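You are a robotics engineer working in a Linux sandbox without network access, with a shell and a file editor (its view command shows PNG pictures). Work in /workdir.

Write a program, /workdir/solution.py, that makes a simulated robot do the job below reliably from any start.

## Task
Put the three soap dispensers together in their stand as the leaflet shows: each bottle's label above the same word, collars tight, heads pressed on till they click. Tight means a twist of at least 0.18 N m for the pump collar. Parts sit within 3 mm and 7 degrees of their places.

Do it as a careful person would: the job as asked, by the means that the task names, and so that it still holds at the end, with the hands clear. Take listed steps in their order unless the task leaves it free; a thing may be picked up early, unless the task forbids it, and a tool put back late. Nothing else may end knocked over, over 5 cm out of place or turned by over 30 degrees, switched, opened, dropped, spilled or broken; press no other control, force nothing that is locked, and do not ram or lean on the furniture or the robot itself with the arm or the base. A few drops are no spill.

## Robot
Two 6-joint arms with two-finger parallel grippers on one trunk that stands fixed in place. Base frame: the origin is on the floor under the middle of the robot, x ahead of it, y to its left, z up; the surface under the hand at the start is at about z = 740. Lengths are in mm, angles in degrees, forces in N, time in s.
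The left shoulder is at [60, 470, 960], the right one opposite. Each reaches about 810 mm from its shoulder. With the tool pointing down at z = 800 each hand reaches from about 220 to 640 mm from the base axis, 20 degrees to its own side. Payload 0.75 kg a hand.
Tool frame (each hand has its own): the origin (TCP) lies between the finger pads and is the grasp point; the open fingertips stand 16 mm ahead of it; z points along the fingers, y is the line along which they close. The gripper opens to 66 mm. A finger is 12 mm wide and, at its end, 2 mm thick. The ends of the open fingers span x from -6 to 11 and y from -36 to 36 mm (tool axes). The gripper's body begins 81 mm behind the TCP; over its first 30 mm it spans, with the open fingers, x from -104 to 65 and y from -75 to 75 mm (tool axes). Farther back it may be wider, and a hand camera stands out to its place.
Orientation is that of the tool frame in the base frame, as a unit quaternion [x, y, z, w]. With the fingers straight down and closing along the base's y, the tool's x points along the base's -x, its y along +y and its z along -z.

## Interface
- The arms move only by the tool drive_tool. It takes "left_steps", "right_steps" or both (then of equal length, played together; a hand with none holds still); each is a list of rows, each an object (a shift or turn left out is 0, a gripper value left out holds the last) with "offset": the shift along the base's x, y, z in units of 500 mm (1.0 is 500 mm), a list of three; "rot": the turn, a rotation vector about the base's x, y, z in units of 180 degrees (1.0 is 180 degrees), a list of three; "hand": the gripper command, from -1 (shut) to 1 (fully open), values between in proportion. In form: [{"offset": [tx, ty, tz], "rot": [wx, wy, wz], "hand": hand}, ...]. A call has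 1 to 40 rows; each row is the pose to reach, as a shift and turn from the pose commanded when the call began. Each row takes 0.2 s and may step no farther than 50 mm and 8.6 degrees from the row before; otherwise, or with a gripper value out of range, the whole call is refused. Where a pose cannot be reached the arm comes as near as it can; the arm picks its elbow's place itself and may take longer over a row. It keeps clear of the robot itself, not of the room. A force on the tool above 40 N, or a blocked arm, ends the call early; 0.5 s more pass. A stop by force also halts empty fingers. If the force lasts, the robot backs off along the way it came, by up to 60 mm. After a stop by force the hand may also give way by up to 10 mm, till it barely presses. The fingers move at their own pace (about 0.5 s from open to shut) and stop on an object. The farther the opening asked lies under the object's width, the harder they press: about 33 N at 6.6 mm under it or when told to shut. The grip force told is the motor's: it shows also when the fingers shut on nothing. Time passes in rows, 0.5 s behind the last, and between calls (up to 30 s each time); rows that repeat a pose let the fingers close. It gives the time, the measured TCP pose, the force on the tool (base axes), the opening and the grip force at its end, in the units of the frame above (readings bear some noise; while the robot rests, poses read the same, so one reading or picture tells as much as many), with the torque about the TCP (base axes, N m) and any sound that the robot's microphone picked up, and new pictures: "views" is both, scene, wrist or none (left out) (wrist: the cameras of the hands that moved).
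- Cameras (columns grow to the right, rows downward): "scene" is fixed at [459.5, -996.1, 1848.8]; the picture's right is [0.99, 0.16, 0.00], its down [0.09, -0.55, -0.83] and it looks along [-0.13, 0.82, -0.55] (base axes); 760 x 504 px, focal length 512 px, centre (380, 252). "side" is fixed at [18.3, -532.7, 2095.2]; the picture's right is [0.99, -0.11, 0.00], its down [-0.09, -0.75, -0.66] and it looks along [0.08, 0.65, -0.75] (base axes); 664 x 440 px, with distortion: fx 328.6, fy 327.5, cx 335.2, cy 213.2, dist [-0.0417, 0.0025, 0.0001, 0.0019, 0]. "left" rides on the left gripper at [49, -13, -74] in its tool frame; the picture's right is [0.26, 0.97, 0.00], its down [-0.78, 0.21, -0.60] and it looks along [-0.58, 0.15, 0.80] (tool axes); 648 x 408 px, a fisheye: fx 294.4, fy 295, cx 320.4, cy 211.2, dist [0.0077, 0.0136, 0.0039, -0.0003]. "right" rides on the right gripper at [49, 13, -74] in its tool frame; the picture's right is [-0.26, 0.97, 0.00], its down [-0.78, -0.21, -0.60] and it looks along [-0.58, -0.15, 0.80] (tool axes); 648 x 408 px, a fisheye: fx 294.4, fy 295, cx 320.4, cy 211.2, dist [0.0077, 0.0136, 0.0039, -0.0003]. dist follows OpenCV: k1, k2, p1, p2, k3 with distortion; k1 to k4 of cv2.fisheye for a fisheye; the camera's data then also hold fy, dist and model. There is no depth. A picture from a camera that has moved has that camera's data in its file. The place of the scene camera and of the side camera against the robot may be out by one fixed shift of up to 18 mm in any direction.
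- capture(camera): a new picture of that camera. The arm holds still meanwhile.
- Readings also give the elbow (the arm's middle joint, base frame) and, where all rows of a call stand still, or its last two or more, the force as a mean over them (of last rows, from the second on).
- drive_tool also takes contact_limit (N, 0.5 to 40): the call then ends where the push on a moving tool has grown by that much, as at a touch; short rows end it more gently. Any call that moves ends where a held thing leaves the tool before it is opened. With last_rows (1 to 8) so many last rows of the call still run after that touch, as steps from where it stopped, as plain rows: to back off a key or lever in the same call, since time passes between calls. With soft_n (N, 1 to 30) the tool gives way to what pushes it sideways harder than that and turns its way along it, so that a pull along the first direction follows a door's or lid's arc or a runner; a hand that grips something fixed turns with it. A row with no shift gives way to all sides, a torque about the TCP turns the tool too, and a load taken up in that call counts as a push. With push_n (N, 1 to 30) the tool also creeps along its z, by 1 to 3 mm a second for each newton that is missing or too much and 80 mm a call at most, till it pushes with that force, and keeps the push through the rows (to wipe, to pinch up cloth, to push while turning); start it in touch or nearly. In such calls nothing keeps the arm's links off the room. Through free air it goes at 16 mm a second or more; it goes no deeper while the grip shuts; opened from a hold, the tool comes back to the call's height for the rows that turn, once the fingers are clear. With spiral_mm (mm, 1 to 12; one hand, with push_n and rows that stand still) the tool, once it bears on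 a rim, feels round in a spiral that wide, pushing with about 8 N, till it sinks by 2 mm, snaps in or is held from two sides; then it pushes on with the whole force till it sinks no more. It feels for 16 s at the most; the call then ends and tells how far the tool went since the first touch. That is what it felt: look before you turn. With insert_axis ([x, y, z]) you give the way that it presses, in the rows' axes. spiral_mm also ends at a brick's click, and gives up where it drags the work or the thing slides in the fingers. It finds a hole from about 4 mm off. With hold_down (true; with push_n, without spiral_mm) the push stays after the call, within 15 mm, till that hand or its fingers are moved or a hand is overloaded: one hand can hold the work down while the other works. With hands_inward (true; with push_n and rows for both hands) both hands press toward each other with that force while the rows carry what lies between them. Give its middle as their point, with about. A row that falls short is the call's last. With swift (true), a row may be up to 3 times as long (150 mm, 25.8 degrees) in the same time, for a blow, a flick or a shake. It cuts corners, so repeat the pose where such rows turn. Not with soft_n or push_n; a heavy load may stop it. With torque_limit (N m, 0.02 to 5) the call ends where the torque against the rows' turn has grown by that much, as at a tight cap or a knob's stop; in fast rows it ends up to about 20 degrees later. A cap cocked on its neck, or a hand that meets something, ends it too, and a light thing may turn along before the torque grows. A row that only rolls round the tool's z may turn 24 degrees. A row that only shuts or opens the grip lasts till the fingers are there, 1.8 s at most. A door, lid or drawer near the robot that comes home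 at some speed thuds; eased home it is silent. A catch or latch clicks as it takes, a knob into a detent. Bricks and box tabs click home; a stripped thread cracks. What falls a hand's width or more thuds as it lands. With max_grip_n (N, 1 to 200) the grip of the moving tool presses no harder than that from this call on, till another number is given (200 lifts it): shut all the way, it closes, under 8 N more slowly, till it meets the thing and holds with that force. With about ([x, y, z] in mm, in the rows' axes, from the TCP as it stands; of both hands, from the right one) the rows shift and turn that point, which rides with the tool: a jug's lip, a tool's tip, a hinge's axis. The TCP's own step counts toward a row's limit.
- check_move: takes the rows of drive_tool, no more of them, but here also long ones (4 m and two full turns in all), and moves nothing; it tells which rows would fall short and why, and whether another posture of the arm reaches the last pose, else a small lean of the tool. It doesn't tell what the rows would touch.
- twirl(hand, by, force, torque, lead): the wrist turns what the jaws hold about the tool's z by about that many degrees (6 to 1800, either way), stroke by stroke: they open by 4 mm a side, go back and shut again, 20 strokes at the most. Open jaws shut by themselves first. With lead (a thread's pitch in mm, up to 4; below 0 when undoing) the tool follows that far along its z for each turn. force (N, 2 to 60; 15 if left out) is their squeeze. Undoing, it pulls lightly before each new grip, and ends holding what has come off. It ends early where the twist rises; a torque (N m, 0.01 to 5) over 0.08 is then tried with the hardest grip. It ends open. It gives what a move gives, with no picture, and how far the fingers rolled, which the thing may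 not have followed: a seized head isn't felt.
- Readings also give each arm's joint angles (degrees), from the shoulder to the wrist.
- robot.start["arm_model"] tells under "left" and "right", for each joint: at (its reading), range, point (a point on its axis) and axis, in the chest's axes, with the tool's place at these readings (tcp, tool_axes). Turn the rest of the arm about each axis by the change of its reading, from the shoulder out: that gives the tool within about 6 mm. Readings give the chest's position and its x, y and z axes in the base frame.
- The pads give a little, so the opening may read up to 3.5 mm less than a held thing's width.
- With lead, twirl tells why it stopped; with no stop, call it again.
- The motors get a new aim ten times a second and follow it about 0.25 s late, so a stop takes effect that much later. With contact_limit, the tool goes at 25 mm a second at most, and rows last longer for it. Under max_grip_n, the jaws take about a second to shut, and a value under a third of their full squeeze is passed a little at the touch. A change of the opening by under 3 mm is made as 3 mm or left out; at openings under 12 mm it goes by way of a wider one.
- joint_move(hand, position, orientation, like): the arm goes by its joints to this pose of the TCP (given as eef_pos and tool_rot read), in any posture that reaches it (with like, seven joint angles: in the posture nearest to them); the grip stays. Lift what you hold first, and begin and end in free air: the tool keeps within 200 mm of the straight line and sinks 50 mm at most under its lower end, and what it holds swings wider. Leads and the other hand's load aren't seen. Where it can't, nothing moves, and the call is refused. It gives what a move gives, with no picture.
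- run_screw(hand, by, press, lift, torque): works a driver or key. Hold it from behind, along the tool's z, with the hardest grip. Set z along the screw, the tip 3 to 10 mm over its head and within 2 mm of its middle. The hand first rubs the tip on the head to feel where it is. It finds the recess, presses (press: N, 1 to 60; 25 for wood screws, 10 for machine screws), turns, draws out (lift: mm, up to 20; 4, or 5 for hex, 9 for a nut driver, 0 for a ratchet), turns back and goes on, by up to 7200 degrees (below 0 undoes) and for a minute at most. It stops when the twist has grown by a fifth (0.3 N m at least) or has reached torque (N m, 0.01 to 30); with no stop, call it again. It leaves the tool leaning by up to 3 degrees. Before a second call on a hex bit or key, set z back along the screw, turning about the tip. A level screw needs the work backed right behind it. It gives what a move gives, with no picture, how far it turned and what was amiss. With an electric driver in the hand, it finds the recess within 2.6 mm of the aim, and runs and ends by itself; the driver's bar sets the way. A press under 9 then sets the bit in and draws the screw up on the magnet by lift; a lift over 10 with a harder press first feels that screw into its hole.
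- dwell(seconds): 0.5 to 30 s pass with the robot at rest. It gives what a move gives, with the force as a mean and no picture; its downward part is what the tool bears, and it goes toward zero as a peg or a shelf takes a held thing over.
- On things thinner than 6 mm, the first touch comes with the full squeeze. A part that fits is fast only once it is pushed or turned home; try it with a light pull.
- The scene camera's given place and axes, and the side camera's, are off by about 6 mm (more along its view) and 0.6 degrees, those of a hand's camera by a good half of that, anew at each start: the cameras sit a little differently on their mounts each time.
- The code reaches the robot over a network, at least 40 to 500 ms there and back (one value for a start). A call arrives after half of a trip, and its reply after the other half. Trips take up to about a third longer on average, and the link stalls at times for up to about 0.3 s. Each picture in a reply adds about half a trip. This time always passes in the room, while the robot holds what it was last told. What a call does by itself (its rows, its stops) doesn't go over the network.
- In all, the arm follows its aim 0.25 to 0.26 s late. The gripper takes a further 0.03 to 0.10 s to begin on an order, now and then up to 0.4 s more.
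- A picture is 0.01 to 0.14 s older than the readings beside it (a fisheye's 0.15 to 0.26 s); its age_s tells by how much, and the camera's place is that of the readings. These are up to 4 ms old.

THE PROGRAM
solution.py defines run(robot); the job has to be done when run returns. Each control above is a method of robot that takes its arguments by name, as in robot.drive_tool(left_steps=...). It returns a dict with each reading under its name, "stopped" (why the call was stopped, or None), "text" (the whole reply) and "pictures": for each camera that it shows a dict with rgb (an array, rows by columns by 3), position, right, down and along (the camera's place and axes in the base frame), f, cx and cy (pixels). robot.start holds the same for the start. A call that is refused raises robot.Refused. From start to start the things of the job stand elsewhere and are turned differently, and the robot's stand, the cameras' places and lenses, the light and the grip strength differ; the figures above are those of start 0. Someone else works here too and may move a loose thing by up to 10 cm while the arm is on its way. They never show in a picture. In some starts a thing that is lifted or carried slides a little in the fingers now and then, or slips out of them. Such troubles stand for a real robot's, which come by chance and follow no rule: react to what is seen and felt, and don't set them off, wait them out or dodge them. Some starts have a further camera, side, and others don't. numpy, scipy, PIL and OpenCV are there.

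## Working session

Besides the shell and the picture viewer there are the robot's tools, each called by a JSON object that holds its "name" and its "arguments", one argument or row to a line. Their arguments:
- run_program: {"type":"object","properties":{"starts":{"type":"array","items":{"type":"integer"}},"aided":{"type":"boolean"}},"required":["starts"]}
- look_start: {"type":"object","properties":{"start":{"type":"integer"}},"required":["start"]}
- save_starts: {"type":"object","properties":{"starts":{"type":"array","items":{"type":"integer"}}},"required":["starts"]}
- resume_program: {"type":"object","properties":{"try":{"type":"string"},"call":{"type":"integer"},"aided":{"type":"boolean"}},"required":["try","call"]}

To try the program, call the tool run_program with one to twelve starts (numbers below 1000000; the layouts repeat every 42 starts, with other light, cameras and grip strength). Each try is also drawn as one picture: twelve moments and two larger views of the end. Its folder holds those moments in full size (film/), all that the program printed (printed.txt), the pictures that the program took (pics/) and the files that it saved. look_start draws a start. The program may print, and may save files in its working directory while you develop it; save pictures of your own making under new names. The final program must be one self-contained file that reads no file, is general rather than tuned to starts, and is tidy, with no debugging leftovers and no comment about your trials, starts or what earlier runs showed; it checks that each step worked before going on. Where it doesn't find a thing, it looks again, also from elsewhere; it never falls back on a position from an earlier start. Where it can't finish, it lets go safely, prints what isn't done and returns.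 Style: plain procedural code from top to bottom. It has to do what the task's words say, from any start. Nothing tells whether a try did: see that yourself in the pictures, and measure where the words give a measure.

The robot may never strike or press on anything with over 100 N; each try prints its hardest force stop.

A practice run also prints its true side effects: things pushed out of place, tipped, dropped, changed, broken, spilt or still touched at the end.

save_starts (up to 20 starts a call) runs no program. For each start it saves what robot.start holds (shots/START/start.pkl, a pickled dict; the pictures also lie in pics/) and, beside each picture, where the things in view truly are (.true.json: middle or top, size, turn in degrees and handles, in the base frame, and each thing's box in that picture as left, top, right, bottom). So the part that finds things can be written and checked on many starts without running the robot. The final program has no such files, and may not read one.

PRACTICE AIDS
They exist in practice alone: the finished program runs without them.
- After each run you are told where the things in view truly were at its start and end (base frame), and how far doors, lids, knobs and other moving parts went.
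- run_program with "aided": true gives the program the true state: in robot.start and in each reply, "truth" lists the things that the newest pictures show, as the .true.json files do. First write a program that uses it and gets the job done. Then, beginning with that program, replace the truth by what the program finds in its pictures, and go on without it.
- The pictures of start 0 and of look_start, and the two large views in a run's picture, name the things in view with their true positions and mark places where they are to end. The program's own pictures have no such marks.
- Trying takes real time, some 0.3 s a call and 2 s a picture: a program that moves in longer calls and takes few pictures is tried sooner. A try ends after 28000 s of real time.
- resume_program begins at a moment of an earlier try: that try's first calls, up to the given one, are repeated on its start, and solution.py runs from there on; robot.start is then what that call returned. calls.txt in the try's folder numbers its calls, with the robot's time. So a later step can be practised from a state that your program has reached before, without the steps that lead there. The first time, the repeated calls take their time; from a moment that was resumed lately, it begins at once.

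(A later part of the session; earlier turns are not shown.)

```bash
cd /workdir; for s in 1092 1093 1128 1102 1124 1096 1127; do echo "== $s"; grep "RELAY\|##\|PULL\|LOOK\| ! \|searched\|FIT" runs/020_start$s/dev.txt | grep -v Dispenser | sed 's/T., //; s/ yaw / y/; s/ tilt / t/' | cut -c1-185; done
```

```text
== 1092
14 94s searched 20 cpu 34
14 94s RELAY bottleo [430.6 268.  746.5] y94 t0 ('[432, 260], -178.0, 0, [752.0, 859.0]) s0.60 left cost 1 grip -90/0 to [498. 403. 747.] lean 0 cpu 35
21 131s RELAY collar [314.2 163.2 747.4] y28 t0 ('[325, 326], -8.0, 0, [752.0, 770.0]) s0.64 left cost 0 grip -75/0 to [390. 570. 747.] lean 0 cpu 35
22 136s ## Trying again, as the collar is no longer where it was.
22 136s LOOK AGAIN [array([314.23, 163.17, 756.38])]
26 155s searched 20 cpu 37
26 155s RELAY head [354.6  98.8 747. ] y-1 t0 ('[425, 129], -161.0, 0, [752.0, 773.0]) s0.68 left cost 1 grip -20/0 to [403. 528. 747.] lean 0 cpu 37
33 181s RELAY spring [408.7  38.  748.3] y19 t0 ('[405, 31], -5.0, 0, [752.0, 768.0]) s0.46 left cost 3 grip -75/0 to [471. 598. 747.] lean 0 cpu 38
40 205s RELAY head [429.7 125.7 745.5] y110 t0 ('[425, 129], -161.0, 0, [752.0, 773.0]) s0.67 left cost 3 grip -160/0 to [552. 598. 747.] lean 0 cpu 39
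47 229s RELAY spring [294.4  98.  748.3] y0 t0 ('[293, 94], -61.0, 0, [752.0, 768.0]) s0.48 left cost 1 grip -75/0 to [376. 598. 747.] lean 0 cpu 39
54 254s RELAY collar [388.5 166.  747.4] y4 t0 ('[325, 326], -8.0, 0, [752.0, 770.0]) s0.59 left cost 5 grip -75/0 to [566. 487. 747.] lean 0 cpu 40
61 278s PULL stand [572.  178.1 745.2] y165 t0 ('[570, 168], -107.0, 0, [752.0, 786.0]) s0.57 to stand [317.  -48.  745.2] yaw -179 tilt 0
76 323s RELAY bottleg [576.2 671.3 757.9] y51 t91 ('[601, 712], -17.0, 90, [740.0, 790.0]) s0.56 left cost 124 grip -180/-105 to [560. 241. 787.] lean 100 cpu 47
83 350s LOOK AGAIN [array([517.78, 261.5 , 778.13])]
88 378s searched 20 cpu 52
88 378s RELAY bottleg [561.8 239.2 770.2] y48 t90 ('[515, 253], 63.0, 90, [752.0, 802.0]) s0.57 left cost 129 grip -0/-68 to [512. 263. 747.] lean 0 cpu 57
95 407s FIT bottleo [498.7 404.2 746.6] y90 t0 ('[503, 394], 179.0, 0, [752.0, 859.0]) s0.62 pocket 2 left cost 69 grip -90/-35 cpu 57
108 440s FIT bottleg [513.9 263.7 745.9] y-119 t0 ('[515, 253], -31.0, 0, [752.0, 859.0]) s0.57 pocket 1 left cost 19 grip 90/12 cpu 58
133 489s ## Trying again, as the bottle does not go onto its seat.
138 502s FIT bottleg [515.4 264.3 745.8] y-119 t0 ('[517, 254], -30.0, 0, [752.0, 859.0]) s0.54 pocket 1 left cost 31 grip -0/-12 cpu 60
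151 533s FIT bottleb [609.  363.5 745.5] y108 t0 ('[611, 353], -168.0, 0, [752.0, 859.0]) s0.54 pocket 0 left cost 10 grip 180/0 cpu 61
== 1093
21 148s searched 20 cpu 47
21 148s RELAY head [ 335.7 -162.5  753.2] y-115 t0 ('[329, -175], -24.0, 0, [752.0, 773.0]) s0.70 right cost 15 grip 160/0 to [ 363. -309.  740.] lean 0 cpu 47
29 173s RELAY head [306.9  57.4 753.2] y166 t0 ('[295, 60], -104.0, 0, [752.0, 773.0]) s0.65 left cost 1 grip 160/0 to [457. 473. 752.] lean 0 cpu 48
40 201s RELAY spring [ 385.2 -194.6  755.4] y27 t0 ('[384, -196], 96.0, 0, [752.0, 768.0]) s0.54 right cost 0 grip 15/0 to [ 430. -225.  752.] lean 0 cpu 49
48 223s PULL stand [465.4 190.5 752.7] y169 t0 ('[466, 189], -101.0, 0, [752.0, 786.0]) s0.64 to stand [321.2 -48.  752.7] yaw -180 tilt 0
63 256s RELAY bottleo [372.2 396.9 753.1] y-108 t0 ('[374, 397], -17.0, 0, [752.0, 859.0]) s0.62 left cost 99 grip 180/45 to [ 430. -141.  752.] lean 0 cpu 57
70 284s RELAY bottleg [613.  630.8 767.4] y80 t90 ('[608, 680], -81.0, 90, [740.0, 790.0]) s0.57 left cost 169 grip -31/90 to [403. 180. 752.] lean 0 cpu 63
82 335s FIT bottleg [403.6 177.2 752.2] y150 t0 ('[404, 177], -120.0, 0, [752.0, 859.0]) s0.71 pocket 1 left cost 21 grip 90/12 cpu 64
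97 369s FIT bottleb [584.9 472.8 753.4] y163 t0 ('[587, 471], -105.0, 0, [752.0, 859.0]) s0.63 pocket 0 left cost 2 grip 180/0 cpu 65
110 398s FIT bottleo [ 430.  -141.7  751.8] y120 t0 ('[428, -143], -150.0, 0, [752.0, 859.0]) s0.68 pocket 2 right cost 1 grip -90/0 cpu 66
120 424s RELAY rack [ 550.4 -107.9  752.8] y0 t0 None s0.59 right cost 140 grip 90/55 to [423. 151. 753.] lean 0 cpu 69
127 445s LOOK AGAIN [array([423.15, 151.18, 752.8 ])]
131 463s searched 20 cpu 70
131 463s RELAY spring [629.6 -52.5 751.8] y134 t26 ('[623, -49], -152.0, 0, [752.0, 768.0]) s0.39 right cost 122 grip 120/-45 to [ 498. -225.  752.] lean 0 cpu 72
139 492s RELAY head [ 361.8 -309.8  740.3] y-120 t0 ('[353, -322], -30.0, 0, [740.0, 761.0]) s0.63 right cost 2 grip 160/0 to [ 444. -141.  752.] lean 0 cpu 72
147 513s RELAY rack [423.3 152.1 753.5] y-0 t0 None s0.49 right cost 140 grip 90/55 to [ 550. -108.  753.] lean 0 cpu 73
152 524s   ! ['stopped in row 5 (right hand): the force on the tool passed its limit at 40 N (the readings are from after the stop); the commanded pose is now the me']
152 524s ## While clearing the hands, a move ended early: stopped in row 5 (right hand): the force on the tool passed its limit at 40 N (the readings are from after the stop); the comma
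154 527s   ! ['stopped in row 5 (right hand): the force on the tool passed its limit at 40 N (the readings are from after the stop); the commanded pose is now the me']
154 527s ## While clearing the hands, a move ended early: stopped in row 5 (right hand): the force on the tool passed its limit at 40 N (the readings are from after the stop); the comma
== 1128
22 147s searched 19 cpu 47
22 147s LOOK AGAIN []
39 245s searched 20 cpu 61
39 245s RELAY seal [363.7 111.1 751. ] y0 t0 ('[370, 112], -68.0, 0, [752.0, 761.0]) s0.69 left cost 0 grip -45/0 to [376. 277. 750.] lean 0 cpu 61
47 267s RELAY head [393.5 -68.6 749.6] y28 t0 ('[413, -274], -47.0, 0, [752.0, 773.0]) s0.68 right cost 10 grip 20/0 to [ 322. -323.  750.] lean 0 cpu 62
49 276s ## Trying again, as the head is no longer where it was.
49 276s LOOK AGAIN [array([393.45, -68.6 , 760.11])]
54 299s searched 20 cpu 63
54 299s RELAY collar [308.4 -31.3 749.9] y0 t0 ('[315, -29], -137.0, 0, [752.0, 770.0]) s0.60 left cost 5 grip -60/0 to [308. 235. 750.] lean 0 cpu 64
65 331s RELAY collar [ 308.1 -209.2  750.6] y-1 t0 ('[390, 201], 116.0, 0, [752.0, 770.0]) s0.57 right cost 3 grip 45/0 to [ 322. -267.  750.] lean 0 cpu 65
74 355s RELAY head [ 405.6 -154.2  750.6] y17 t0 ('[413, -274], -47.0, 0, [752.0, 773.0]) s0.63 right cost 16 grip -0/0 to [ 471. -434.  738.] lean 0 cpu 65
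82 375s PULL stand [504.3  65.9 750.2] y-179 t0 ('[509, 68], -89.0, 0, [752.0, 786.0]) s0.60 to stand [316.4 -48.  750.2] yaw -179 tilt 0
97 416s RELAY bottleb [623.8 170.2 753.9] y-90 t43 ('[664, 174], 0.0, 42, [739.0, 852.0]) s0.62 left cost 136 grip 90/80 to [512. 193. 750.] lean 0 cpu 71
104 442s FIT bottleo [544.4 465.6 750.1] y12 t0 ('[546, 468], 102.0, 0, [752.0, 859.0]) s0.61 pocket 2 left cost 59 grip -90/-35 cpu 72
115 475s FIT bottleg [508.6 352.5 750.1] y-144 t0 ('[512, 354], -54.0, 0, [752.0, 859.0]) s0.57 pocket 1 left cost 20 grip 90/12 cpu 73
127 505s FIT bottleb [513.  196.8 751.4] y-57 t0 ('[516, 199], 33.0, 0, [752.0, 859.0]) s0.74 pocket 0 left cost 2 grip 90/0 cpu 74
139 535s RELAY rack [ 549.1 -224.5  750.6] y1 t0 None s0.57 right cost 87 grip -90/-24 to [422.  62. 751.] lean 0 cpu 77
147 563s LOOK AGAIN [array([421.84,  61.86, 750.65])]
151 586s searched 20 cpu 79
151 586s RELAY spring [ 618.7 -123.4  749.1] y0 t0 ('[624, -121], -86.0, 0, [752.0, 768.0]) s0.40 right cost 53 grip 30/24 to [ 485. -211.  750.] lean 0 cpu 81
164 622s ## Trying again, as the spring is out of reach.
164 622s LOOK AGAIN [array([618.5 , 154.36, 744.23])]
168 644s searched 20 cpu 83
168 644s RELAY head [ 468.3 -435.4  737.9] y2 t0 ('[413, -274], -47.0, 0, [752.0, 773.0]) s0.61 right cost 1 grip 0/0 to [ 512. -323.  750.] lean 0 cpu 83
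176 668s RELAY rack [421.3  60.9 751.5] y1 t0 None s0.51 right cost 86 grip 90/24 to [ 549. -225.  751.] lean 0 cpu 84
182 682s   ! ['stopped in row 6 (right hand): the held thing left the tool; the commanded pose is now the measured one']
182 682s ## While clearing the hands, a move ended early: stopped in row 6 (right hand): the held thing left the tool; the commanded pose is now the measured one.
185 687s ## While clearing the hands, the rack has left the hand.
185 687s LOOK AGAIN [array([ 549.12, -224.5 ,  750.65]), array([421.02,  45.18, 925.03])]
189 703s searched 20 cpu 86
189 703s RELAY rack [424.8  57.4 752.4] y1 t0 None s0.55 right cost 85 grip 90/24 to [ 549. -225.  751.] lean 0 cpu 86
194 724s   ! ['stopped in row 6 (right hand): the held thing left the tool; the commanded pose is now the measured one']
194 724s ## While clearing the hands, a move ended early: stopped in row 6 (right hand): the held thing left the tool; the commanded pose is now the measured one.
197 729s ## While clearing the hands, the rack has left the hand.
== 1102
14 100s searched 20 cpu 35
14 100s RELAY spring [588.7 205.7 755.5] y0 t0 ('[595, 197], 107.0, 0, [752.0, 768.0]) s0.45 left cost 18 grip -30/12 to [539. 375. 754.] lean 0 cpu 35
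22 125s PULL stand [506.  106.5 754.9] y-89 t0 ('[511, 99], 0.0, 0, [752.0, 786.0]) s0.58 to stand [560.3 163.1 754.9] yaw -178 tilt 0
36 157s ## Trying again, as the stand is not where the hand left it.
36 157s LOOK AGAIN [array([583.97, 176.62, 772.5 ])]
40 174s searched 20 cpu 39
40 174s RELAY seal [378.  302.7 753. ] y0 t0 ('[387, 297], -149.0, 0, [752.0, 761.0]) s0.67 left cost 0 grip -30/0 to [444. 361. 754.] lean 0 cpu 39
50 202s RELAY collar [461.3  -8.  754.7] y-2 t0 ('[317, 64], 74.0, 0, [752.0, 770.0]) s0.59 right cost 33 grip 45/12 to [ 457. -211.  754.] lean 0 cpu 40
58 227s RELAY head [387.7  15.1 753.3] y-88 t0 ('[606, -252], 71.0, 0, [752.0, 773.0]) s0.68 left cost 6 grip 20/0 to [444. 445. 754.] lean 0 cpu 41
66 253s RELAY head [408.9 -88.5 754.2] y10 t0 ('[606, -252], 71.0, 0, [752.0, 773.0]) s0.70 right cost 16 grip 20/0 to [ 471. -309.  742.] lean 0 cpu 41
74 276s RELAY collar [311.7  67.7 754.2] y-7 t0 ('[317, 64], 74.0, 0, [752.0, 770.0]) s0.62 left cost 0 grip -60/0 to [390. 598. 754.] lean 0 cpu 42
82 303s RELAY spring [ 354.8 -205.4  756.3] y5 t0 ('[355, -210], -164.0, 0, [752.0, 768.0]) s0.55 right cost 12 grip 30/0 to [ 444. -141.  754.] lean 0 cpu 43
90 326s PULL stand [598.7 180.1 755.3] y-163 t0 ('[606, 170], -74.0, 0, [752.0, 786.0]) s0.58 to stand [336.5 -48.  755.3] yaw -178 tilt 0
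108 377s RELAY bottleo [557.1 598.1 753.6] y-71 t0 ('[570, 590], 24.0, 0, [752.0, 859.0]) s0.57 left cost 91 grip 180/24 to [444. -58. 754.] lean 0 cpu 52
112 398s ## Trying again, as the left arm did not get to its goal.
118 413s ## Trying again, as the left arm did not get to its goal.
119 415s FIT bottleg [560.5 503.4 753.6] y-31 t0 ('[573, 495], 59.0, 0, [752.0, 859.0]) s0.58 pocket 1 left cost 25 grip 90/12 cpu 52
132 448s FIT bottleo [445.6 -61.9 754.4] y118 t0 ('[448, -67], -153.0, 0, [752.0, 859.0]) s0.62 pocket 2 right cost 10 grip -90/0 cpu 53
146 482s FIT bottleb [317.9 513.4 753. ] y-94 t0 ('[330, 509], -2.0, 0, [752.0, 859.0]) s0.62 pocket 0 left cost 4 grip 90/0 cpu 54
157 511s RELAY seal [455.4 627.1 753. ] y-11 t0 ('[469, 620], 94.0, 0, [752.0, 761.0]) s0.67 left cost 0 grip 30/0 to [471. 612. 754.] lean 0 cpu 56
165 533s RELAY spring [629.3 285.8 754.7] y16 t0 ('[636, 276], -54.0, 0, [752.0, 768.0]) s0.44 left cost 21 grip -30/12 to [498. 235. 754.] lean 0 cpu 56
172 554s RELAY head [ 596.5 -239.   754.1] y-18 t0 ('[606, -252], 71.0, 0, [752.0, 773.0]) s0.63 right cost 38 grip 20/12 to [ 552. -365.  742.] lean 0 cpu 57
180 578s RELAY head [ 470.8 -309.2  741.5] y-0 t0 ('[560, -373], 89.0, 0, [740.0, 761.0]) s0.62 right cost 15 grip 20/0 to [ 471. -309.  742.] lean 0 cpu 58
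== 1124
17 114s searched 20 cpu 35
17 114s RELAY seal [313.1 114.1 752.7] y0 t0 ('[312, 117], 120.0, 0, [752.0, 761.0]) s0.69 left cost 1 grip -75/0 to [376. 333. 751.] lean 0 cpu 35
25 141s RELAY spring [402.5  67.7 755.2] y0 t0 ('[401, 71], -176.0, 0, [752.0, 768.0]) s0.55 left cost 0 grip -60/0 to [552. 487. 751.] lean 0 cpu 36
30 153s ## Trying again, as the spring did not come between the fingers.
30 153s LOOK AGAIN [array([402.59,  61.63, 762.63])]
36 178s searched 20 cpu 42
36 178s PULL stand [418.9 198.7 751.8] y-86 t0 ('[417, 202], 5.0, 0, [752.0, 786.0]) s0.68 to stand [474.9 147.1 751.8] yaw 0 tilt 0
51 216s ## Trying again, as the stand is not where the hand left it.
51 216s LOOK AGAIN [array([497.65, 149.33, 768.44])]
54 230s searched 20 cpu 45
54 230s RELAY collar [310.6  30.7 753. ] y8 t0 ('[310, 33], -36.0, 0, [752.0, 770.0]) s0.65 left cost 1 grip -45/0 to [322. 207. 751.] lean 0 cpu 45
61 249s RELAY head [ 402.8 -204.9  751. ] y103 t0 ('[303, -90], 176.0, 0, [752.0, 773.0]) s0.65 right cost 4 grip -20/0 to [ 444. -211.  751.] lean 0 cpu 46
69 271s RELAY head [ 302.2 -104.1  751.4] y85 t0 ('[303, -90], 176.0, 0, [752.0, 773.0]) s0.66 right cost 15 grip -20/0 to [ 512. -337.  739.] lean 0 cpu 47
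76 290s RELAY spring [407.2  -6.7 752.1] y0 t0 ('[406, -5], -178.0, 0, [752.0, 768.0]) s0.45 left cost 20 grip -30/12 to [444. 347. 751.] lean 0 cpu 48
84 315s PULL stand [505.2 149.3 750.6] y-11 t0 ('[504, 152], 79.0, 0, [752.0, 786.0]) s0.63 to stand [332.6 -48.  750.6] yaw 0 tilt 0
91 330s PULL stand [496.9 144.3 750.7] y-8 t0 ('[496, 147], 82.0, 0, [752.0, 786.0]) s0.57 to stand [332.6 -48.  750.7] yaw 0 tilt 0
105 357s RELAY bottleb [620.3 376.4 752.4] y-26 t0 ('[618, 381], 62.0, 0, [752.0, 859.0]) s0.66 left cost 83 grip 0/35 to [ 444. -100.  751.] lean 0 cpu 57
112 384s FIT bottleg [348.9 431.9 752.5] y2 t0 ('[347, 435], 93.0, 0, [752.0, 859.0]) s0.65 pocket 1 left cost 24 grip -90/12 cpu 58
123 410s FIT bottleo [424.2 560.9 753. ] y55 t0 ('[422, 564], 145.0, 0, [752.0, 859.0]) s0.67 pocket 2 left cost 2 grip -90/0 cpu 59
135 438s FIT bottleb [443.5 -97.9 750.5] y-60 t0 ('[443, -94], 30.0, 0, [752.0, 859.0]) s0.68 pocket 0 right cost 1 grip 90/0 cpu 60
145 464s RELAY seal [548.7 601.9 752.4] y-3 t0 ('[546, 605], 100.0, 0, [752.0, 761.0]) s0.72 left cost 0 grip 15/0 to [539. 584. 751.] lean 0 cpu 61
154 486s RELAY spring [664.4 290.1 748.3] y173 t90 ('[441, 349], 173.0, 0, [752.0, 768.0]) s0.52 left cost 96 grip -180/-55 to [378. 166. 753.] lean 12 cpu 62
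161 508s RELAY spring [ 438.2 -300.9  740.6] y-4 t0 ('[439, -298], -35.0, 180, [740.0, 756.0]) s0.63 right cost 2 grip 30/0 to [ 390. -253.  751.] lean 0 cpu 63
170 530s RELAY head [613.   52.1 751.9] y75 t0 ('[615, 68], 162.0, 0, [752.0, 773.0]) s0.61 left cost 103 grip 38/-45 to [485. 249. 751.] lean 0 cpu 73
179 564s RELAY head [ 511.6 -336.6  739.6] y28 t0 ('[523, -328], 119.0, 0, [740.0, 761.0]) s0.53 right cost 10 grip -20/0 to [ 444. -100.  751.] lean 0 cpu 74
== 1096
14 104s searched 20 cpu 35
14 104s RELAY head [ 354.7 -192.5  753.2] y107 t0 ('[370, 65], -115.0, 0, [752.0, 773.0]) s0.69 right cost 16 grip -20/0 to [ 430. -183.  753.] lean 0 cpu 35
22 133s RELAY collar [318.2 175.6 754.2] y0 t0 ('[626, 216], 39.0, 0, [752.0, 770.0]) s0.55 left cost 4 grip -60/0 to [552. 612. 753.] lean 0 cpu 36
31 161s RELAY spring [416.1 231.8 754.3] y0 t0 ('[411, 239], 10.0, 0, [752.0, 768.0]) s0.43 left cost 2 grip -30/0 to [417. 459. 753.] lean 0 cpu 37
38 185s RELAY spring [531.2  65.8 755.3] y0 t0 ('[407, 465], 113.0, 0, [752.0, 768.0]) s0.55 left cost 57 grip -60/12 to [349. 459. 753.] lean 0 cpu 38
47 214s RELAY spring [461.8 -22.2 754.2] y0 t0 ('[407, 465], 113.0, 0, [752.0, 768.0]) s0.47 right cost 38 grip 45/12 to [ 457. -267.  741.] lean 0 cpu 39
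55 242s RELAY head [383.1  55.  753.4] y154 t0 ('[370, 65], -115.0, 0, [752.0, 773.0]) s0.66 left cost 29 grip 160/0 to [566. 431. 753.] lean 0 cpu 40
63 268s PULL stand [511.2 240.5 753.8] y-5 t0 ('[506, 247], 86.0, 0, [752.0, 786.0]) s0.62 to stand [323.8 -48.  753.8] yaw -2 tilt 0
78 310s RELAY bottleb [388.1 558.  754.8] y102 t0 ('[381, 565], -168.0, 0, [752.0, 859.0]) s0.66 left cost 123 grip 0/0 to [390. 556. 753.] lean 0 cpu 48
85 342s FIT bottleb [388.8 555.1 754.1] y-60 t0 ('[381, 562], 30.0, 0, [752.0, 859.0]) s0.65 pocket 0 left cost 59 grip 90/-35 cpu 49
96 371s FIT bottleg [515.8 518.8 754.6] y71 t0 ('[508, 526], 162.0, 0, [752.0, 859.0]) s0.60 pocket 1 left cost 20 grip -90/12 cpu 50
109 404s FIT bottleo [329.  323.6 753.4] y-103 t0 ('[324, 329], -13.0, 0, [752.0, 859.0]) s0.60 pocket 2 left cost 4 grip -0/0 cpu 51
118 430s RELAY seal [641.8 381.6 752.6] y-1 t73 ('[396, 397], 174.0, 0, [752.0, 761.0]) s0.55 left cost 123 grip -3/90 to [405. 154. 758.] lean 38 cpu 53
126 456s RELAY collar [631.1 207.3 754.2] y0 t0 ('[626, 216], 39.0, 0, [752.0, 770.0]) s0.64 left cost 38 grip -30/24 to [485. 207. 753.] lean 0 cpu 54
134 480s RELAY spring [ 455.7 -268.4  740.8] y0 t0 ('[457, -263], -45.0, 0, [740.0, 756.0]) s0.65 right cost 15 grip 30/0 to [ 457. -267.  741.] lean 0 cpu 55
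== 1127
14 91s searched 20 cpu 38
14 91s RELAY seal [326.2 164.4 751.8] y22 t0 ('[327, 163], -78.0, 0, [752.0, 761.0]) s0.69 left cost 0 grip -75/0 to [498. 361. 751.] lean 0 cpu 39
23 132s RELAY collar [394.6 133.7 751.4] y0 t0 ('[339, 293], 9.0, 0, [752.0, 770.0]) s0.66 left cost 0 grip -45/0 to [471. 431. 751.] lean 0 cpu 39
30 151s RELAY head [486.3 -15.5 751.1] y172 t0 ('[475, -14], -99.0, 0, [752.0, 773.0]) s0.57 right cost 60 grip -130/24 to [ 417. -239.  751.] lean 0 cpu 40
40 178s RELAY head [ 325.1 -105.8  750.8] y145 t0 ('[316, -99], -124.0, 0, [752.0, 773.0]) s0.68 right cost 17 grip -160/0 to [ 376. -337.  739.] lean 0 cpu 42
47 197s PULL stand [520.7 150.2 750.6] y178 t0 ('[521, 149], -92.0, 0, [752.0, 786.0]) s0.62 to stand [324.1 -48.  750.6] yaw 178 tilt 0
62 233s RELAY bottleg [549.3 621.9 764.5] y-143 t91 ('[517, 664], 129.0, 90, [740.0, 790.0]) s0.60 left cost 111 grip 90/-35 to [465. 245. 755.] lean 10 cpu 49
69 264s FIT bottleo [469.8 580.  751.3] y-172 t0 ('[470, 579], -81.0, 0, [752.0, 859.0]) s0.66 pocket 2 left cost 61 grip -90/-35 cpu 50
80 293s FIT bottleb [617.7 268.7 749.7] y31 t0 ('[616, 267], 125.0, 0, [752.0, 859.0]) s0.63 pocket 0 left cost 27 grip 90/-12 cpu 51
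91 324s FIT bottleg [462.7 246.9 751.1] y-119 t0 ('[463, 246], -29.0, 0, [752.0, 859.0]) s0.69 pocket 1 left cost 19 grip 90/12 cpu 52
101 348s RELAY seal [642.  370.  751.1] y-36 t0 ('[498, 361], -41.0, 0, [752.0, 761.0]) s0.68 left cost 18 grip 30/12 to [552. 459. 751.] lean 0 cpu 53
109 370s RELAY rack [ 550.  -141.4  751.2] y-2 t0 None s0.56 right cost 105 grip -90/-45 to [448.  90. 751.] lean 0 cpu 56
117 395s LOOK AGAIN [array([448.23,  90.38, 751.21])]
121 416s searched 20 cpu 57
121 416s RELAY spring [ 636.6 -112.2  740.6] y0 t0 ('[636, -113], 78.0, 0, [740.0, 756.0]) s0.46 right cost 82 grip -180/-35 to [ 485. -211.  751.] lean 0 cpu 58
131 454s RELAY head [ 376.1 -336.7  739.1] y-180 t0 ('[364, -338], -90.0, 0, [740.0, 761.0]) s0.60 right cost 10 grip -160/0 to [ 552. -253.  751.] lean 0 cpu 58
138 474s RELAY rack [447.4  90.9 752.1] y-2 t0 None s0.52 right cost 105 grip -90/-45 to [ 550. -141.  751.] lean 0 cpu 59
```

```bash
cd /workdir && for s in 1109 1120 1110 1116 1123; do echo "== $s"; grep "RELAY\|##\|PULL\|LOOK\| ! \|searched\|pose.*head" runs/020_start$s/dev.txt | grep -v Dispenser | sed 's/T., //; s/ yaw / y/; s/ tilt / t/' | awk -v s=$s '{ if (s==1123 || $0 ~ /head|##|rack|LOOK| ! |searched/) print }' | grep -v "pose.*head \[[2-5]" | cut -c1-175; done
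```

```text
== 1109
14 88s pose [ 617.5 -290. ] ['head', 'collar'] 2 head [ 620.7 -288.5  738.5] y-104 t0 merit 0.63 score 0.47
14 88s pose [ 320. -275.] ['head', 'collar'] 2 head [ 315.2 -274.3  752.2] y62 t0 merit 0.82 score 0.68
14 88s pose [ 257.5 -322.5] ['head', 'collar'] 2 head [ 256.3 -321.1  751.7] y-80 t0 merit 0.80 score 0.67
14 88s pose [575.  157.5] ['head', 'collar'] 2 - merit 0.00 score 0.00
14 88s pose [ 622.5 -575. ] ['head', 'collar'] 2 - merit 0.00 score 0.00
19 141s pose [ 617.5 -290. ] ['head'] 2 head [ 620.  -288.8  739. ] y-101 t0 merit 0.59 score 0.44
19 141s pose [ 617.5 -290. ] ['head'] 7 head [ 610.8 -288.9  761.8] y-96 t130 merit 0.71 score 0.59
19 141s searched 20 cpu 72
71 320s LOOK AGAIN [array([ 459.26, -128.12,  804.98])]
79 361s searched 20 cpu 87
84 390s ## Trying again, as the bottle does not show between the fingers as it should.
89 400s LOOK AGAIN [array([428.64, 416.4 , 770.07])]
94 421s searched 20 cpu 95
101 447s LOOK AGAIN [array([478.92, 528.63, 768.55])]
106 470s searched 20 cpu 105
163 630s RELAY rack [ 512.4 -329.9  751.8] y2 t0 None s0.56 right cost 28 grip 90/0 to [436. -98. 752.] lean 0 cpu 127
171 666s LOOK AGAIN [array([436.02, -98.11, 751.78])]
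175 686s searched 20 cpu 129
175 686s ## Trying again, as the head is out of reach.
175 686s LOOK AGAIN [array([ 618.8 , -288.82,  755.06])]
179 715s pose [ 620.  -292.5] ['head'] 2 head [ 621.9 -289.1  738.2] y-85 t0 merit 0.60 score 0.50
179 715s pose [ 377.5 -227.5] ['head'] 2 - merit 0.00 score 0.00
179 715s pose [ 590. -400.] ['head'] 2 - merit 0.00 score 0.00
179 715s pose [580.  35.] ['head'] 2 - merit 0.00 score 0.00
181 726s pose [ 620.  -292.5] ['head'] 2 head [ 619.8 -289.   739.2] y-102 t0 merit 0.55 score 0.42
181 726s pose [ 620.  -292.5] ['head'] 7 head [ 610.3 -289.1  762. ] y-95 t130 merit 0.74 score 0.63
181 726s searched 20 cpu 166
181 726s ## Trying again, as the head is out of reach.
181 726s LOOK AGAIN [array([ 618.33, -288.58,  755.24])]
184 769s pose [ 617.5 -290. ] ['head'] 2 head [ 620.5 -288.7  739.1] y-85 t0 merit 0.60 score 0.48
184 769s pose [580.   52.5] ['head'] 2 - merit 0.00 score 0.00
184 769s pose [ 592.5 -460. ] ['head'] 2 - merit 0.00 score 0.00
186 782s pose [ 617.5 -290. ] ['head'] 2 head [ 622.5 -288.   738.6] y-91 t0 merit 0.54 score 0.42
186 782s pose [ 617.5 -290. ] ['head'] 7 head [ 610.2 -288.8  762.3] y-95 t128 merit 0.72 score 0.60
186 782s searched 20 cpu 205
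186 782s ## Trying again, as the head is out of reach.
186 782s LOOK AGAIN [array([ 618.44, -288.52,  755.74])]
189 825s pose [ 620. -290.] ['head'] 2 head [ 622.1 -288.   738.3] y-85 t0 merit 0.55 score 0.44
189 825s pose [580. -50.] ['head'] 2 - merit 0.00 score 0.00
191 839s pose [ 620. -290.] ['head'] 2 head [ 621.7 -289.   759.6] y-90 t180 merit 0.54 score 0.40
191 839s pose [ 620. -290.] ['head'] 7 head [ 611.1 -289.1  761.7] y-95 t130 merit 0.71 score 0.59
191 839s searched 20 cpu 241
191 839s RELAY rack [435.2 -98.6 751.8] y2 t0 None s0.50 right cost 28 grip 90/0 to [ 512. -330.  752.] lean 0 cpu 241
== 1120
14 85s pose [ 645.  -102.5] ['head', 'collar'] 2 head [ 642.8 -101.9  734.6] y-115 t0 merit 0.59 score 0.45
14 85s pose [ 462.5 -122.5] ['head', 'collar'] 2 head [ 459.5 -122.1  748.5] y-28 t0 merit 0.76 score 0.63
14 85s pose [ 645.  -102.5] ['head', 'collar'] 2 head [ 642.8 -101.9  734.6] y-115 t0 merit 0.59 score 0.45
14 85s pose [ 645.  -102.5] ['head', 'collar'] 7 head [633.2 -98.9 746.7] y-102 t88 merit 0.62 score 0.52
18 135s searched 20 cpu 60
38 184s RELAY head [291.5 -25.3 748.8] y-58 t0 ('[296, -38], 31.0, 0, [752.0, 773.0]) s0.67 right cost 1 grip 160/0 to [ 430. -225.  748.] lean 0 cpu 62
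141 450s RELAY rack [ 557.  -205.2  748.6] y1 t0 None s0.54 right cost 111 grip -90/-45 to [455.  81. 749.] lean 0 cpu 97
153 491s LOOK AGAIN [array([455.14,  81.18, 748.63])]
157 510s searched 20 cpu 98
157 510s ## Trying again, as the head is out of reach.
157 510s LOOK AGAIN [array([ 643.49, -101.18,  747.06])]
162 547s pose [ 647.5 -100. ] ['head'] 2 head [644.  -98.6 757.9] y-91 t180 merit 0.55 score 0.41
165 561s pose [ 647.5 -100. ] ['head'] 2 head [ 645.4 -102.   735.8] y-120 t0 merit 0.50 score 0.36
165 561s pose [ 647.5 -100. ] ['head'] 7 head [633.  -98.5 746.3] y-101 t83 merit 0.65 score 0.55
165 561s searched 20 cpu 133
165 561s ## Trying again, as the head is out of reach.
165 561s LOOK AGAIN [array([ 643.22, -100.76,  747.56])]
168 603s pose [ 650. -100.] ['head'] 2 head [ 643.4 -101.1  757.1] y-91 t180 merit 0.53 score 0.39
170 612s pose [ 650. -100.] ['head'] 2 head [ 642.9 -101.1  758.1] y-93 t180 merit 0.51 score 0.37
170 612s pose [ 650. -100.] ['head'] 7 head [632.4 -98.9 746.5] y-102 t83 merit 0.60 score 0.50
170 612s searched 20 cpu 167
170 612s ## Trying again, as the head is out of reach.
170 612s LOOK AGAIN [array([ 642.48, -101.36,  747.76])]
173 653s pose [ 647.5 -105. ] ['head'] 2 head [ 642.4 -102.3  758.4] y-92 t180 merit 0.53 score 0.39
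175 662s pose [ 647.5 -105. ] ['head'] 2 head [ 642.9 -101.8  757.7] y-93 t180 merit 0.51 score 0.36
175 662s pose [ 647.5 -105. ] ['head'] 7 head [632.8 -99.  746. ] y-103 t84 merit 0.60 score 0.50
175 662s searched 20 cpu 204
175 662s ## Trying again, as the head is out of reach.
175 662s LOOK AGAIN [array([ 642.87, -101.54,  747.08])]
178 703s pose [ 647.5 -100. ] ['head'] 2 head [ 642.4 -101.2  757.8] y-97 t180 merit 0.52 score 0.39
180 712s pose [ 647.5 -100. ] ['head'] 2 head [ 642.6 -101.9  757.8] y-97 t180 merit 0.51 score 0.37
180 712s pose [ 647.5 -100. ] ['head'] 7 head [632.7 -98.8 746.6] y-103 t84 merit 0.57 score 0.47
180 712s searched 20 cpu 245
180 712s ## Trying again, as the head is out of reach.
180 712s LOOK AGAIN [array([ 642.79, -101.39,  747.6 ])]
183 754s pose [ 647.5 -102.5] ['head'] 2 head [ 643.6 -100.7  758.4] y-93 t180 merit 0.54 score 0.40
185 763s pose [ 647.5 -102.5] ['head'] 2 head [ 643.5 -101.2  757.8] y-94 t180 merit 0.51 score 0.37
185 763s pose [ 647.5 -102.5] ['head'] 7 head [632.8 -98.7 746.2] y-103 t86 merit 0.62 score 0.52
185 763s searched 20 cpu 287
185 763s ## Trying again, as the head is out of reach.
185 763s LOOK AGAIN [array([ 642.98, -101.27,  747.02])]
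188 804s pose [ 647.5 -102.5] ['head'] 2 head [ 642.6 -102.3  735.7] y-102 t0 merit 0.53 score 0.40
190 813s pose [ 647.5 -102.5] ['head'] 2 head [ 642.6 -102.1  756.9] y-108 t180 merit 0.48 score 0.36
190 813s pose [ 647.5 -102.5] ['head'] 7 head [632.9 -99.1 746.6] y-103 t84 merit 0.61 score 0.51
190 813s searched 20 cpu 326
190 813s ## Trying again, as the head is out of reach.
190 813s LOOK AGAIN [array([ 642.97, -101.61,  747.83])]
193 855s pose [ 650. -100.] ['head'] 2 head [ 643.3 -101.3  758.8] y-91 t180 merit 0.54 score 0.40
195 863s pose [ 650. -100.] ['head'] 2 head [ 643.4 -101.5  758.4] y-93 t180 merit 0.51 score 0.36
195 863s pose [ 650. -100.] ['head'] 7 head [633.1 -98.9 746.3] y-103 t83 merit 0.61 score 0.51
195 863s searched 20 cpu 365
195 863s RELAY rack [454.1  80.6 749.5] y1 t0 None s0.49 right cost 111 grip -90/-45 to [ 557. -205.  749.] lean 0 cpu 366
== 1110
11 61s pose [645. 160.] ['head', 'collar'] 2 head [644.8 159.1 735.8] y72 t0 merit 0.63 score 0.49
11 61s pose [ 462.5 -312.5] ['head', 'collar'] 2 head [ 459.6 -311.9  757.7] y-66 t180 merit 0.84 score 0.70
14 105s pose [ 462.5 -312.5] ['head'] 2 head [ 459.4 -312.2  759. ] y-65 t180 merit 0.80 score 0.67
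17 122s pose [645. 160.] ['head'] 2 head [645.5 159.6 735.2] y77 t0 merit 0.56 score 0.42
17 122s pose [645. 160.] ['head'] 7 head [635.3 162.3 746.8] y73 t79 merit 0.73 score 0.61
17 122s searched 20 cpu 57
42 213s RELAY head [352.5  32.3 750. ] y68 t0 ('[653, 170], 107.0, 80, [729.0, 770.0]) s0.69 left cost 2 grip -160/0 to [552. 570. 749.] lean 0 cpu 60
141 503s RELAY head [ 459.4 -312.2  759. ] y-65 t180 ('[653, 170], 107.0, 80, [729.0, 770.0]) s0.67 right cost 191 grip -102/-135 to [ 467. -319.  753.] lean 100 cpu 89
149 549s LOOK AGAIN [array([ 467.63, -325.47,  750.36])]
152 563s pose [ 465. -325.] ['head'] 2 head [ 466.4 -325.5  759.8] y-83 t180 merit 0.61 score 0.51
154 574s pose [ 465. -325.] ['head'] 2 head [ 466.2 -325.7  759.9] y-80 t180 merit 0.55 score 0.43
154 574s pose [ 465. -325.] ['head'] 7 head [ 475.9 -321.7  748.2] y-71 t80 merit 0.70 score 0.62
154 574s searched 20 cpu 113
154 574s RELAY head [ 475.9 -321.7  748.2] y-71 t80 ('[653, 170], 107.0, 80, [729.0, 770.0]) s0.62 right cost 105 grip 102/-68 to [ 472. -326.  741.] lean 20 cpu 141
161 627s RELAY head [ 473.3 -323.4  737.3] y-178 t0 ('[653, 170], 107.0, 80, [729.0, 770.0]) s0.66 right cost 15 grip -160/0 to [ 471. -323.  737.] lean 0 cpu 154
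168 661s ## Trying again, as the head is out of reach.
168 661s LOOK AGAIN [array([645.26, 159.69, 748.76])]
172 709s pose [652.5 157.5] ['head'] 2 head [645.7 158.5 735. ] y75 t0 merit 0.53 score 0.41
172 709s pose [660. -35.] ['head'] 2 - merit 0.00 score 0.00
172 709s pose [660. -15.] ['head'] 2 - merit 0.00 score 0.00
172 709s pose [625.  -22.5] ['head'] 2 - merit 0.00 score 0.00
172 709s pose [657.5  70. ] ['head'] 2 - merit 0.00 score 0.00
174 718s pose [652.5 157.5] ['head'] 2 head [647.1 158.6 735.5] y78 t0 merit 0.50 score 0.38
174 718s pose [652.5 157.5] ['head'] 7 head [634.9 162.7 746.9] y72 t81 merit 0.69 score 0.60
174 718s searched 20 cpu 212
174 718s ## Trying again, as the head is out of reach.
174 718s LOOK AGAIN [array([644.92, 159.86, 748.46])]
177 760s pose [655. 160.] ['head'] 2 head [646.  158.  756.5] y62 t180 merit 0.50 score 0.40
177 760s pose [635. 160.] ['head'] 2 head [644.9 158.4 735.3] y75 t0 merit 0.52 score 0.41
179 771s pose [655. 160.] ['head'] 2 head [646.9 158.8 735.4] y77 t0 merit 0.49 score 0.38
179 771s pose [655. 160.] ['head'] 7 head [635.2 162.4 747. ] y71 t78 merit 0.71 score 0.62
179 771s searched 20 cpu 257
179 771s ## Trying again, as the head is out of reach.
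179 771s LOOK AGAIN [array([645.1 , 159.64, 749.11])]
182 814s pose [655.  162.5] ['head'] 2 head [645.  158.5 756.6] y60 t180 merit 0.49 score 0.39
182 814s pose [652.5 -75. ] ['head'] 2 - merit 0.00 score 0.00
184 824s pose [655.  162.5] ['head'] 2 head [645.3 158.9 735.5] y76 t0 merit 0.47 score 0.35
184 824s pose [655.  162.5] ['head'] 7 head [635.1 162.3 746.9] y70 t76 merit 0.71 score 0.61
184 824s searched 20 cpu 301
== 1116
11 58s pose [ 657.5 -125. ] ['head', 'collar'] 2 head [ 654.  -126.1  755.7] y97 t180 merit 0.71 score 0.55
14 97s pose [ 657.5 -125. ] ['head'] 2 head [ 654.8 -126.4  754.1] y99 t180 merit 0.70 score 0.54
14 97s pose [ 657.5 -125. ] ['head'] 7 head [ 655.3 -126.   753.6] y100 t180 merit 0.70 score 0.55
17 141s searched 20 cpu 59
37 193s RELAY head [365.2  90.5 748.9] y43 t0 ('[376, 101], 133.0, 0, [752.0, 773.0]) s0.68 left cost 16 grip -160/0 to [566. 542. 748.] lean 0 cpu 61
46 220s RELAY head [464.7 111.4 747.8] y177 t0 ('[455, 115], -95.0, 0, [752.0, 773.0]) s0.69 left cost 17 grip 160/0 to [430. 528. 748.] lean 0 cpu 62
102 358s   ! ['stopped in row 5 (left hand): the held thing left the tool; the commanded pose is now the measured one']
102 358s ## Trying again, as a move ended early: stopped in row 5 (left hand): the held thing left the tool; the commanded pose is now the measured one.
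105 362s ## Trying again, as the bottle has left the hand.
105 362s LOOK AGAIN [array([608.96, 436.94, 924.46])]
110 380s searched 20 cpu 72
143 471s RELAY rack [541.6 -31.  747.9] y-0 t0 None s0.53 left cost 127 grip -90/55 to [542.  64. 748.] lean 0 cpu 93
147 498s   ! ['stopped in row 5 (left hand): the force on the tool passed its limit at 40 N (the readings are from after the stop); the commanded pose is now the mea']
147 498s ## Trying again, as a move ended early: stopped in row 5 (left hand): the force on the tool passed its limit at 40 N (the readings are from after the stop); the comma
149 501s   ! ['stopped in row 5 (left hand): the force on the tool passed its limit at 40 N (the readings are from after the stop); the commanded pose is now the mea']
149 501s ## Trying again, as a move ended early: stopped in row 5 (left hand): the force on the tool passed its limit at 40 N (the readings are from after the stop); the comma
154 511s LOOK AGAIN [array([541.62,  64.48, 747.91])]
159 534s searched 20 cpu 95
159 534s ## Trying again, as the head is out of reach.
159 534s LOOK AGAIN [array([ 655.26, -125.99,  743.05])]
165 579s pose [ 660.  -122.5] ['head'] 2 head [ 655.4 -126.4  754.7] y98 t180 merit 0.73 score 0.58
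165 579s pose [ 465. -190.] ['head'] 2 - merit 0.00 score 0.00
165 579s pose [ 662.5 -250. ] ['head'] 2 - merit 0.00 score 0.00
165 579s pose [ 557.5 -182.5] ['head'] 2 - merit 0.00 score 0.00
165 579s pose [ 622.5 -175. ] ['head'] 2 - merit 0.00 score 0.00
167 589s pose [ 660.  -122.5] ['head'] 2 head [ 655.1 -125.7  753.8] y99 t180 merit 0.71 score 0.55
167 589s pose [ 660.  -122.5] ['head'] 7 head [ 655.3 -125.4  753.6] y99 t180 merit 0.71 score 0.55
167 589s searched 20 cpu 139
167 589s ## Trying again, as the head is out of reach.
167 589s LOOK AGAIN [array([ 655.3 , -125.45,  743.09])]
170 630s pose [ 657.5 -125. ] ['head'] 2 head [ 656.3 -125.   753.5] y98 t180 merit 0.75 score 0.60
170 630s pose [ 447.5 -190. ] ['head'] 2 head [ 428.  -193.2  755.9] y9 t180 merit 0.41 score 0.36
170 630s pose [ 622.5 -175. ] ['head'] 2 - merit 0.00 score 0.00
172 639s pose [ 657.5 -125. ] ['head'] 2 head [ 655.8 -125.3  753.3] y99 t180 merit 0.74 score 0.58
172 639s pose [ 657.5 -125. ] ['head'] 7 head [ 655.9 -125.2  753.3] y99 t180 merit 0.74 score 0.58
172 639s searched 20 cpu 190
172 639s ## Trying again, as the head is out of reach.
172 639s LOOK AGAIN [array([ 655.89, -125.16,  742.77])]
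175 680s pose [ 660.  -122.5] ['head'] 2 head [ 657.9 -124.9  752.4] y100 t180 merit 0.76 score 0.60
175 680s pose [ 450.  -192.5] ['head'] 2 head [ 432.  -196.8  755.4] y16 t180 merit 0.47 score 0.40
175 680s pose [ 622.5 -177.5] ['head'] 2 - merit 0.00 score 0.00
177 689s pose [ 660.  -122.5] ['head'] 2 head [ 656.  -125.4  753.3] y99 t180 merit 0.74 score 0.58
177 689s pose [ 660.  -122.5] ['head'] 7 head [ 656.  -125.3  753.1] y98 t180 merit 0.74 score 0.58
177 689s searched 20 cpu 245
177 689s ## Trying again, as the head is out of reach.
177 689s RELAY rack [538.9  65.1 747. ] y-1 t0 None s0.60 left cost 229 grip -90/55 to [542. -31. 748.] lean 0 cpu 268
== 1123
11 58s pose [ 402.5 -302.5] ['head', 'collar'] 2 head [ 401.4 -299.5  750.7] y-153 t0 merit 0.86 score 0.71
11 58s pose [ 365. -175.] ['head', 'collar'] 2 head [ 364.4 -173.9  750.3] y147 t0 merit 0.83 score 0.68
11 58s searched 20 cpu 29
11 58s RELAY bottleb [495.6  94.7 752. ] y-83 t0 ('[496, 91], 10.0, 0, [752.0, 859.0]) s0.63 left cost 17 grip -90/0 to [498. 235. 751.] lean 0 cpu 29
19 112s RELAY bottleg [618.6 124.7 751.6] y-19 t0 ('[618, 120], 71.0, 0, [752.0, 859.0]) s0.59 left cost 54 grip 0/24 to [471. 347. 751.] lean 0 cpu 30
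26 130s RELAY collar [ 542.7 -160.6  751.1] y28 t0 ('[421, -191], -88.0, 0, [752.0, 770.0]) s0.63 right cost 15 grip 150/0 to [ 417. -379.  751.] lean 0 cpu 31
37 163s PULL stand [514.4 -70.7 750.8] y92 t0 ('[512, -76], -179.0, 1, [750.0, 786.0]) s0.61 to stand [570.1 -13.2 750.8] yaw 0 tilt 0
48 188s PULL stand [560.5  -4.2 750.1] y45 t0 ('[561, -11], 136.0, 1, [749.0, 787.0]) s0.51 to stand [600.1  12.5 750.1] yaw 0 tilt 0
63 220s RELAY seal [301.6  12.2 752.7] y30 t0 ('[300, 9], -65.0, 0, [752.0, 761.0]) s0.65 right cost 0 grip 30/0 to [ 403. -448.  751.] lean 0 cpu 34
73 249s RELAY seal [333.2 128.9 752.9] y-1 t0 ('[334, 127], -16.0, 0, [752.0, 761.0]) s0.69 left cost 0 grip -45/0 to [295. 221. 751.] lean 0 cpu 35
81 271s RELAY head [ 364.4 -173.9  750.3] y147 t0 ('[352, -172], -123.0, 0, [752.0, 773.0]) s0.68 right cost 7 grip -160/0 to [ 322. -253.  751.] lean 0 cpu 36
89 294s RELAY head [322.7 -74.8 751.2] y-91 t0 ('[309, -264], -60.0, 0, [752.0, 773.0]) s0.67 right cost 16 grip 160/0 to [ 403. -532.  739.] lean 0 cpu 37
96 314s RELAY spring [ 423.5 -142.1  750.5] y0 t0 ('[420, -148], -176.0, 0, [752.0, 768.0]) s0.51 right cost 11 grip 60/0 to [ 349. -365.  751.] lean 0 cpu 37
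103 335s RELAY spring [292.6  99.7 753.3] y0 t0 ('[293, 99], -167.0, 0, [752.0, 768.0]) s0.49 left cost 0 grip -60/0 to [322. 166. 751.] lean 0 cpu 38
111 357s PULL stand [629.6  20.7 750.4] y11 t0 ('[630, 15], 102.0, 3, [745.0, 788.0]) s0.53 to stand [318.7 -48.  750.4] yaw 0 tilt 0
111 357s ## Trying again, as no arm can pull the stand.
111 357s PULL stand [629.6  20.7 750.4] y11 t0 ('[630, 15], 102.0, 3, [745.0, 788.0]) s0.53 to stand [318.7 -48.  750.4] yaw 0 tilt 0
111 357s ## Trying again, as no arm can pull the stand.
111 357s PULL stand [629.6  20.7 750.4] y11 t0 ('[630, 15], 102.0, 3, [745.0, 788.0]) s0.53 to stand [318.7 -48.  750.4] yaw 0 tilt 0
111 357s ## Trying again, as no arm can pull the stand.
111 357s PULL stand [629.6  20.7 750.4] y11 t0 ('[630, 15], 102.0, 3, [745.0, 788.0]) s0.53 to stand [318.7 -48.  750.4] yaw 0 tilt 0
111 357s ## Trying again, as no arm can pull the stand.
111 357s PULL stand [629.6  20.7 750.4] y11 t0 ('[630, 15], 102.0, 3, [745.0, 788.0]) s0.53 to stand [318.7 -48.  750.4] yaw 0 tilt 0
111 357s ## Trying again, as no arm can pull the stand.
111 357s PULL stand [629.6  20.7 750.4] y11 t0 ('[630, 15], 102.0, 3, [745.0, 788.0]) s0.53 to stand [318.7 -48.  750.4] yaw 0 tilt 0
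111 357s ## Trying again, as no arm can pull the stand.
111 357s PULL stand [629.6  20.7 750.4] y11 t0 ('[630, 15], 102.0, 3, [745.0, 788.0]) s0.53 to stand [318.7 -48.  750.4] yaw 0 tilt 0
111 357s ## Trying again, as no arm can pull the stand.
111 357s PULL stand [629.6  20.7 750.4] y11 t0 ('[630, 15], 102.0, 3, [745.0, 788.0]) s0.53 to stand [318.7 -48.  750.4] yaw 0 tilt 0
111 357s ## Trying again, as no arm can pull the stand.
```

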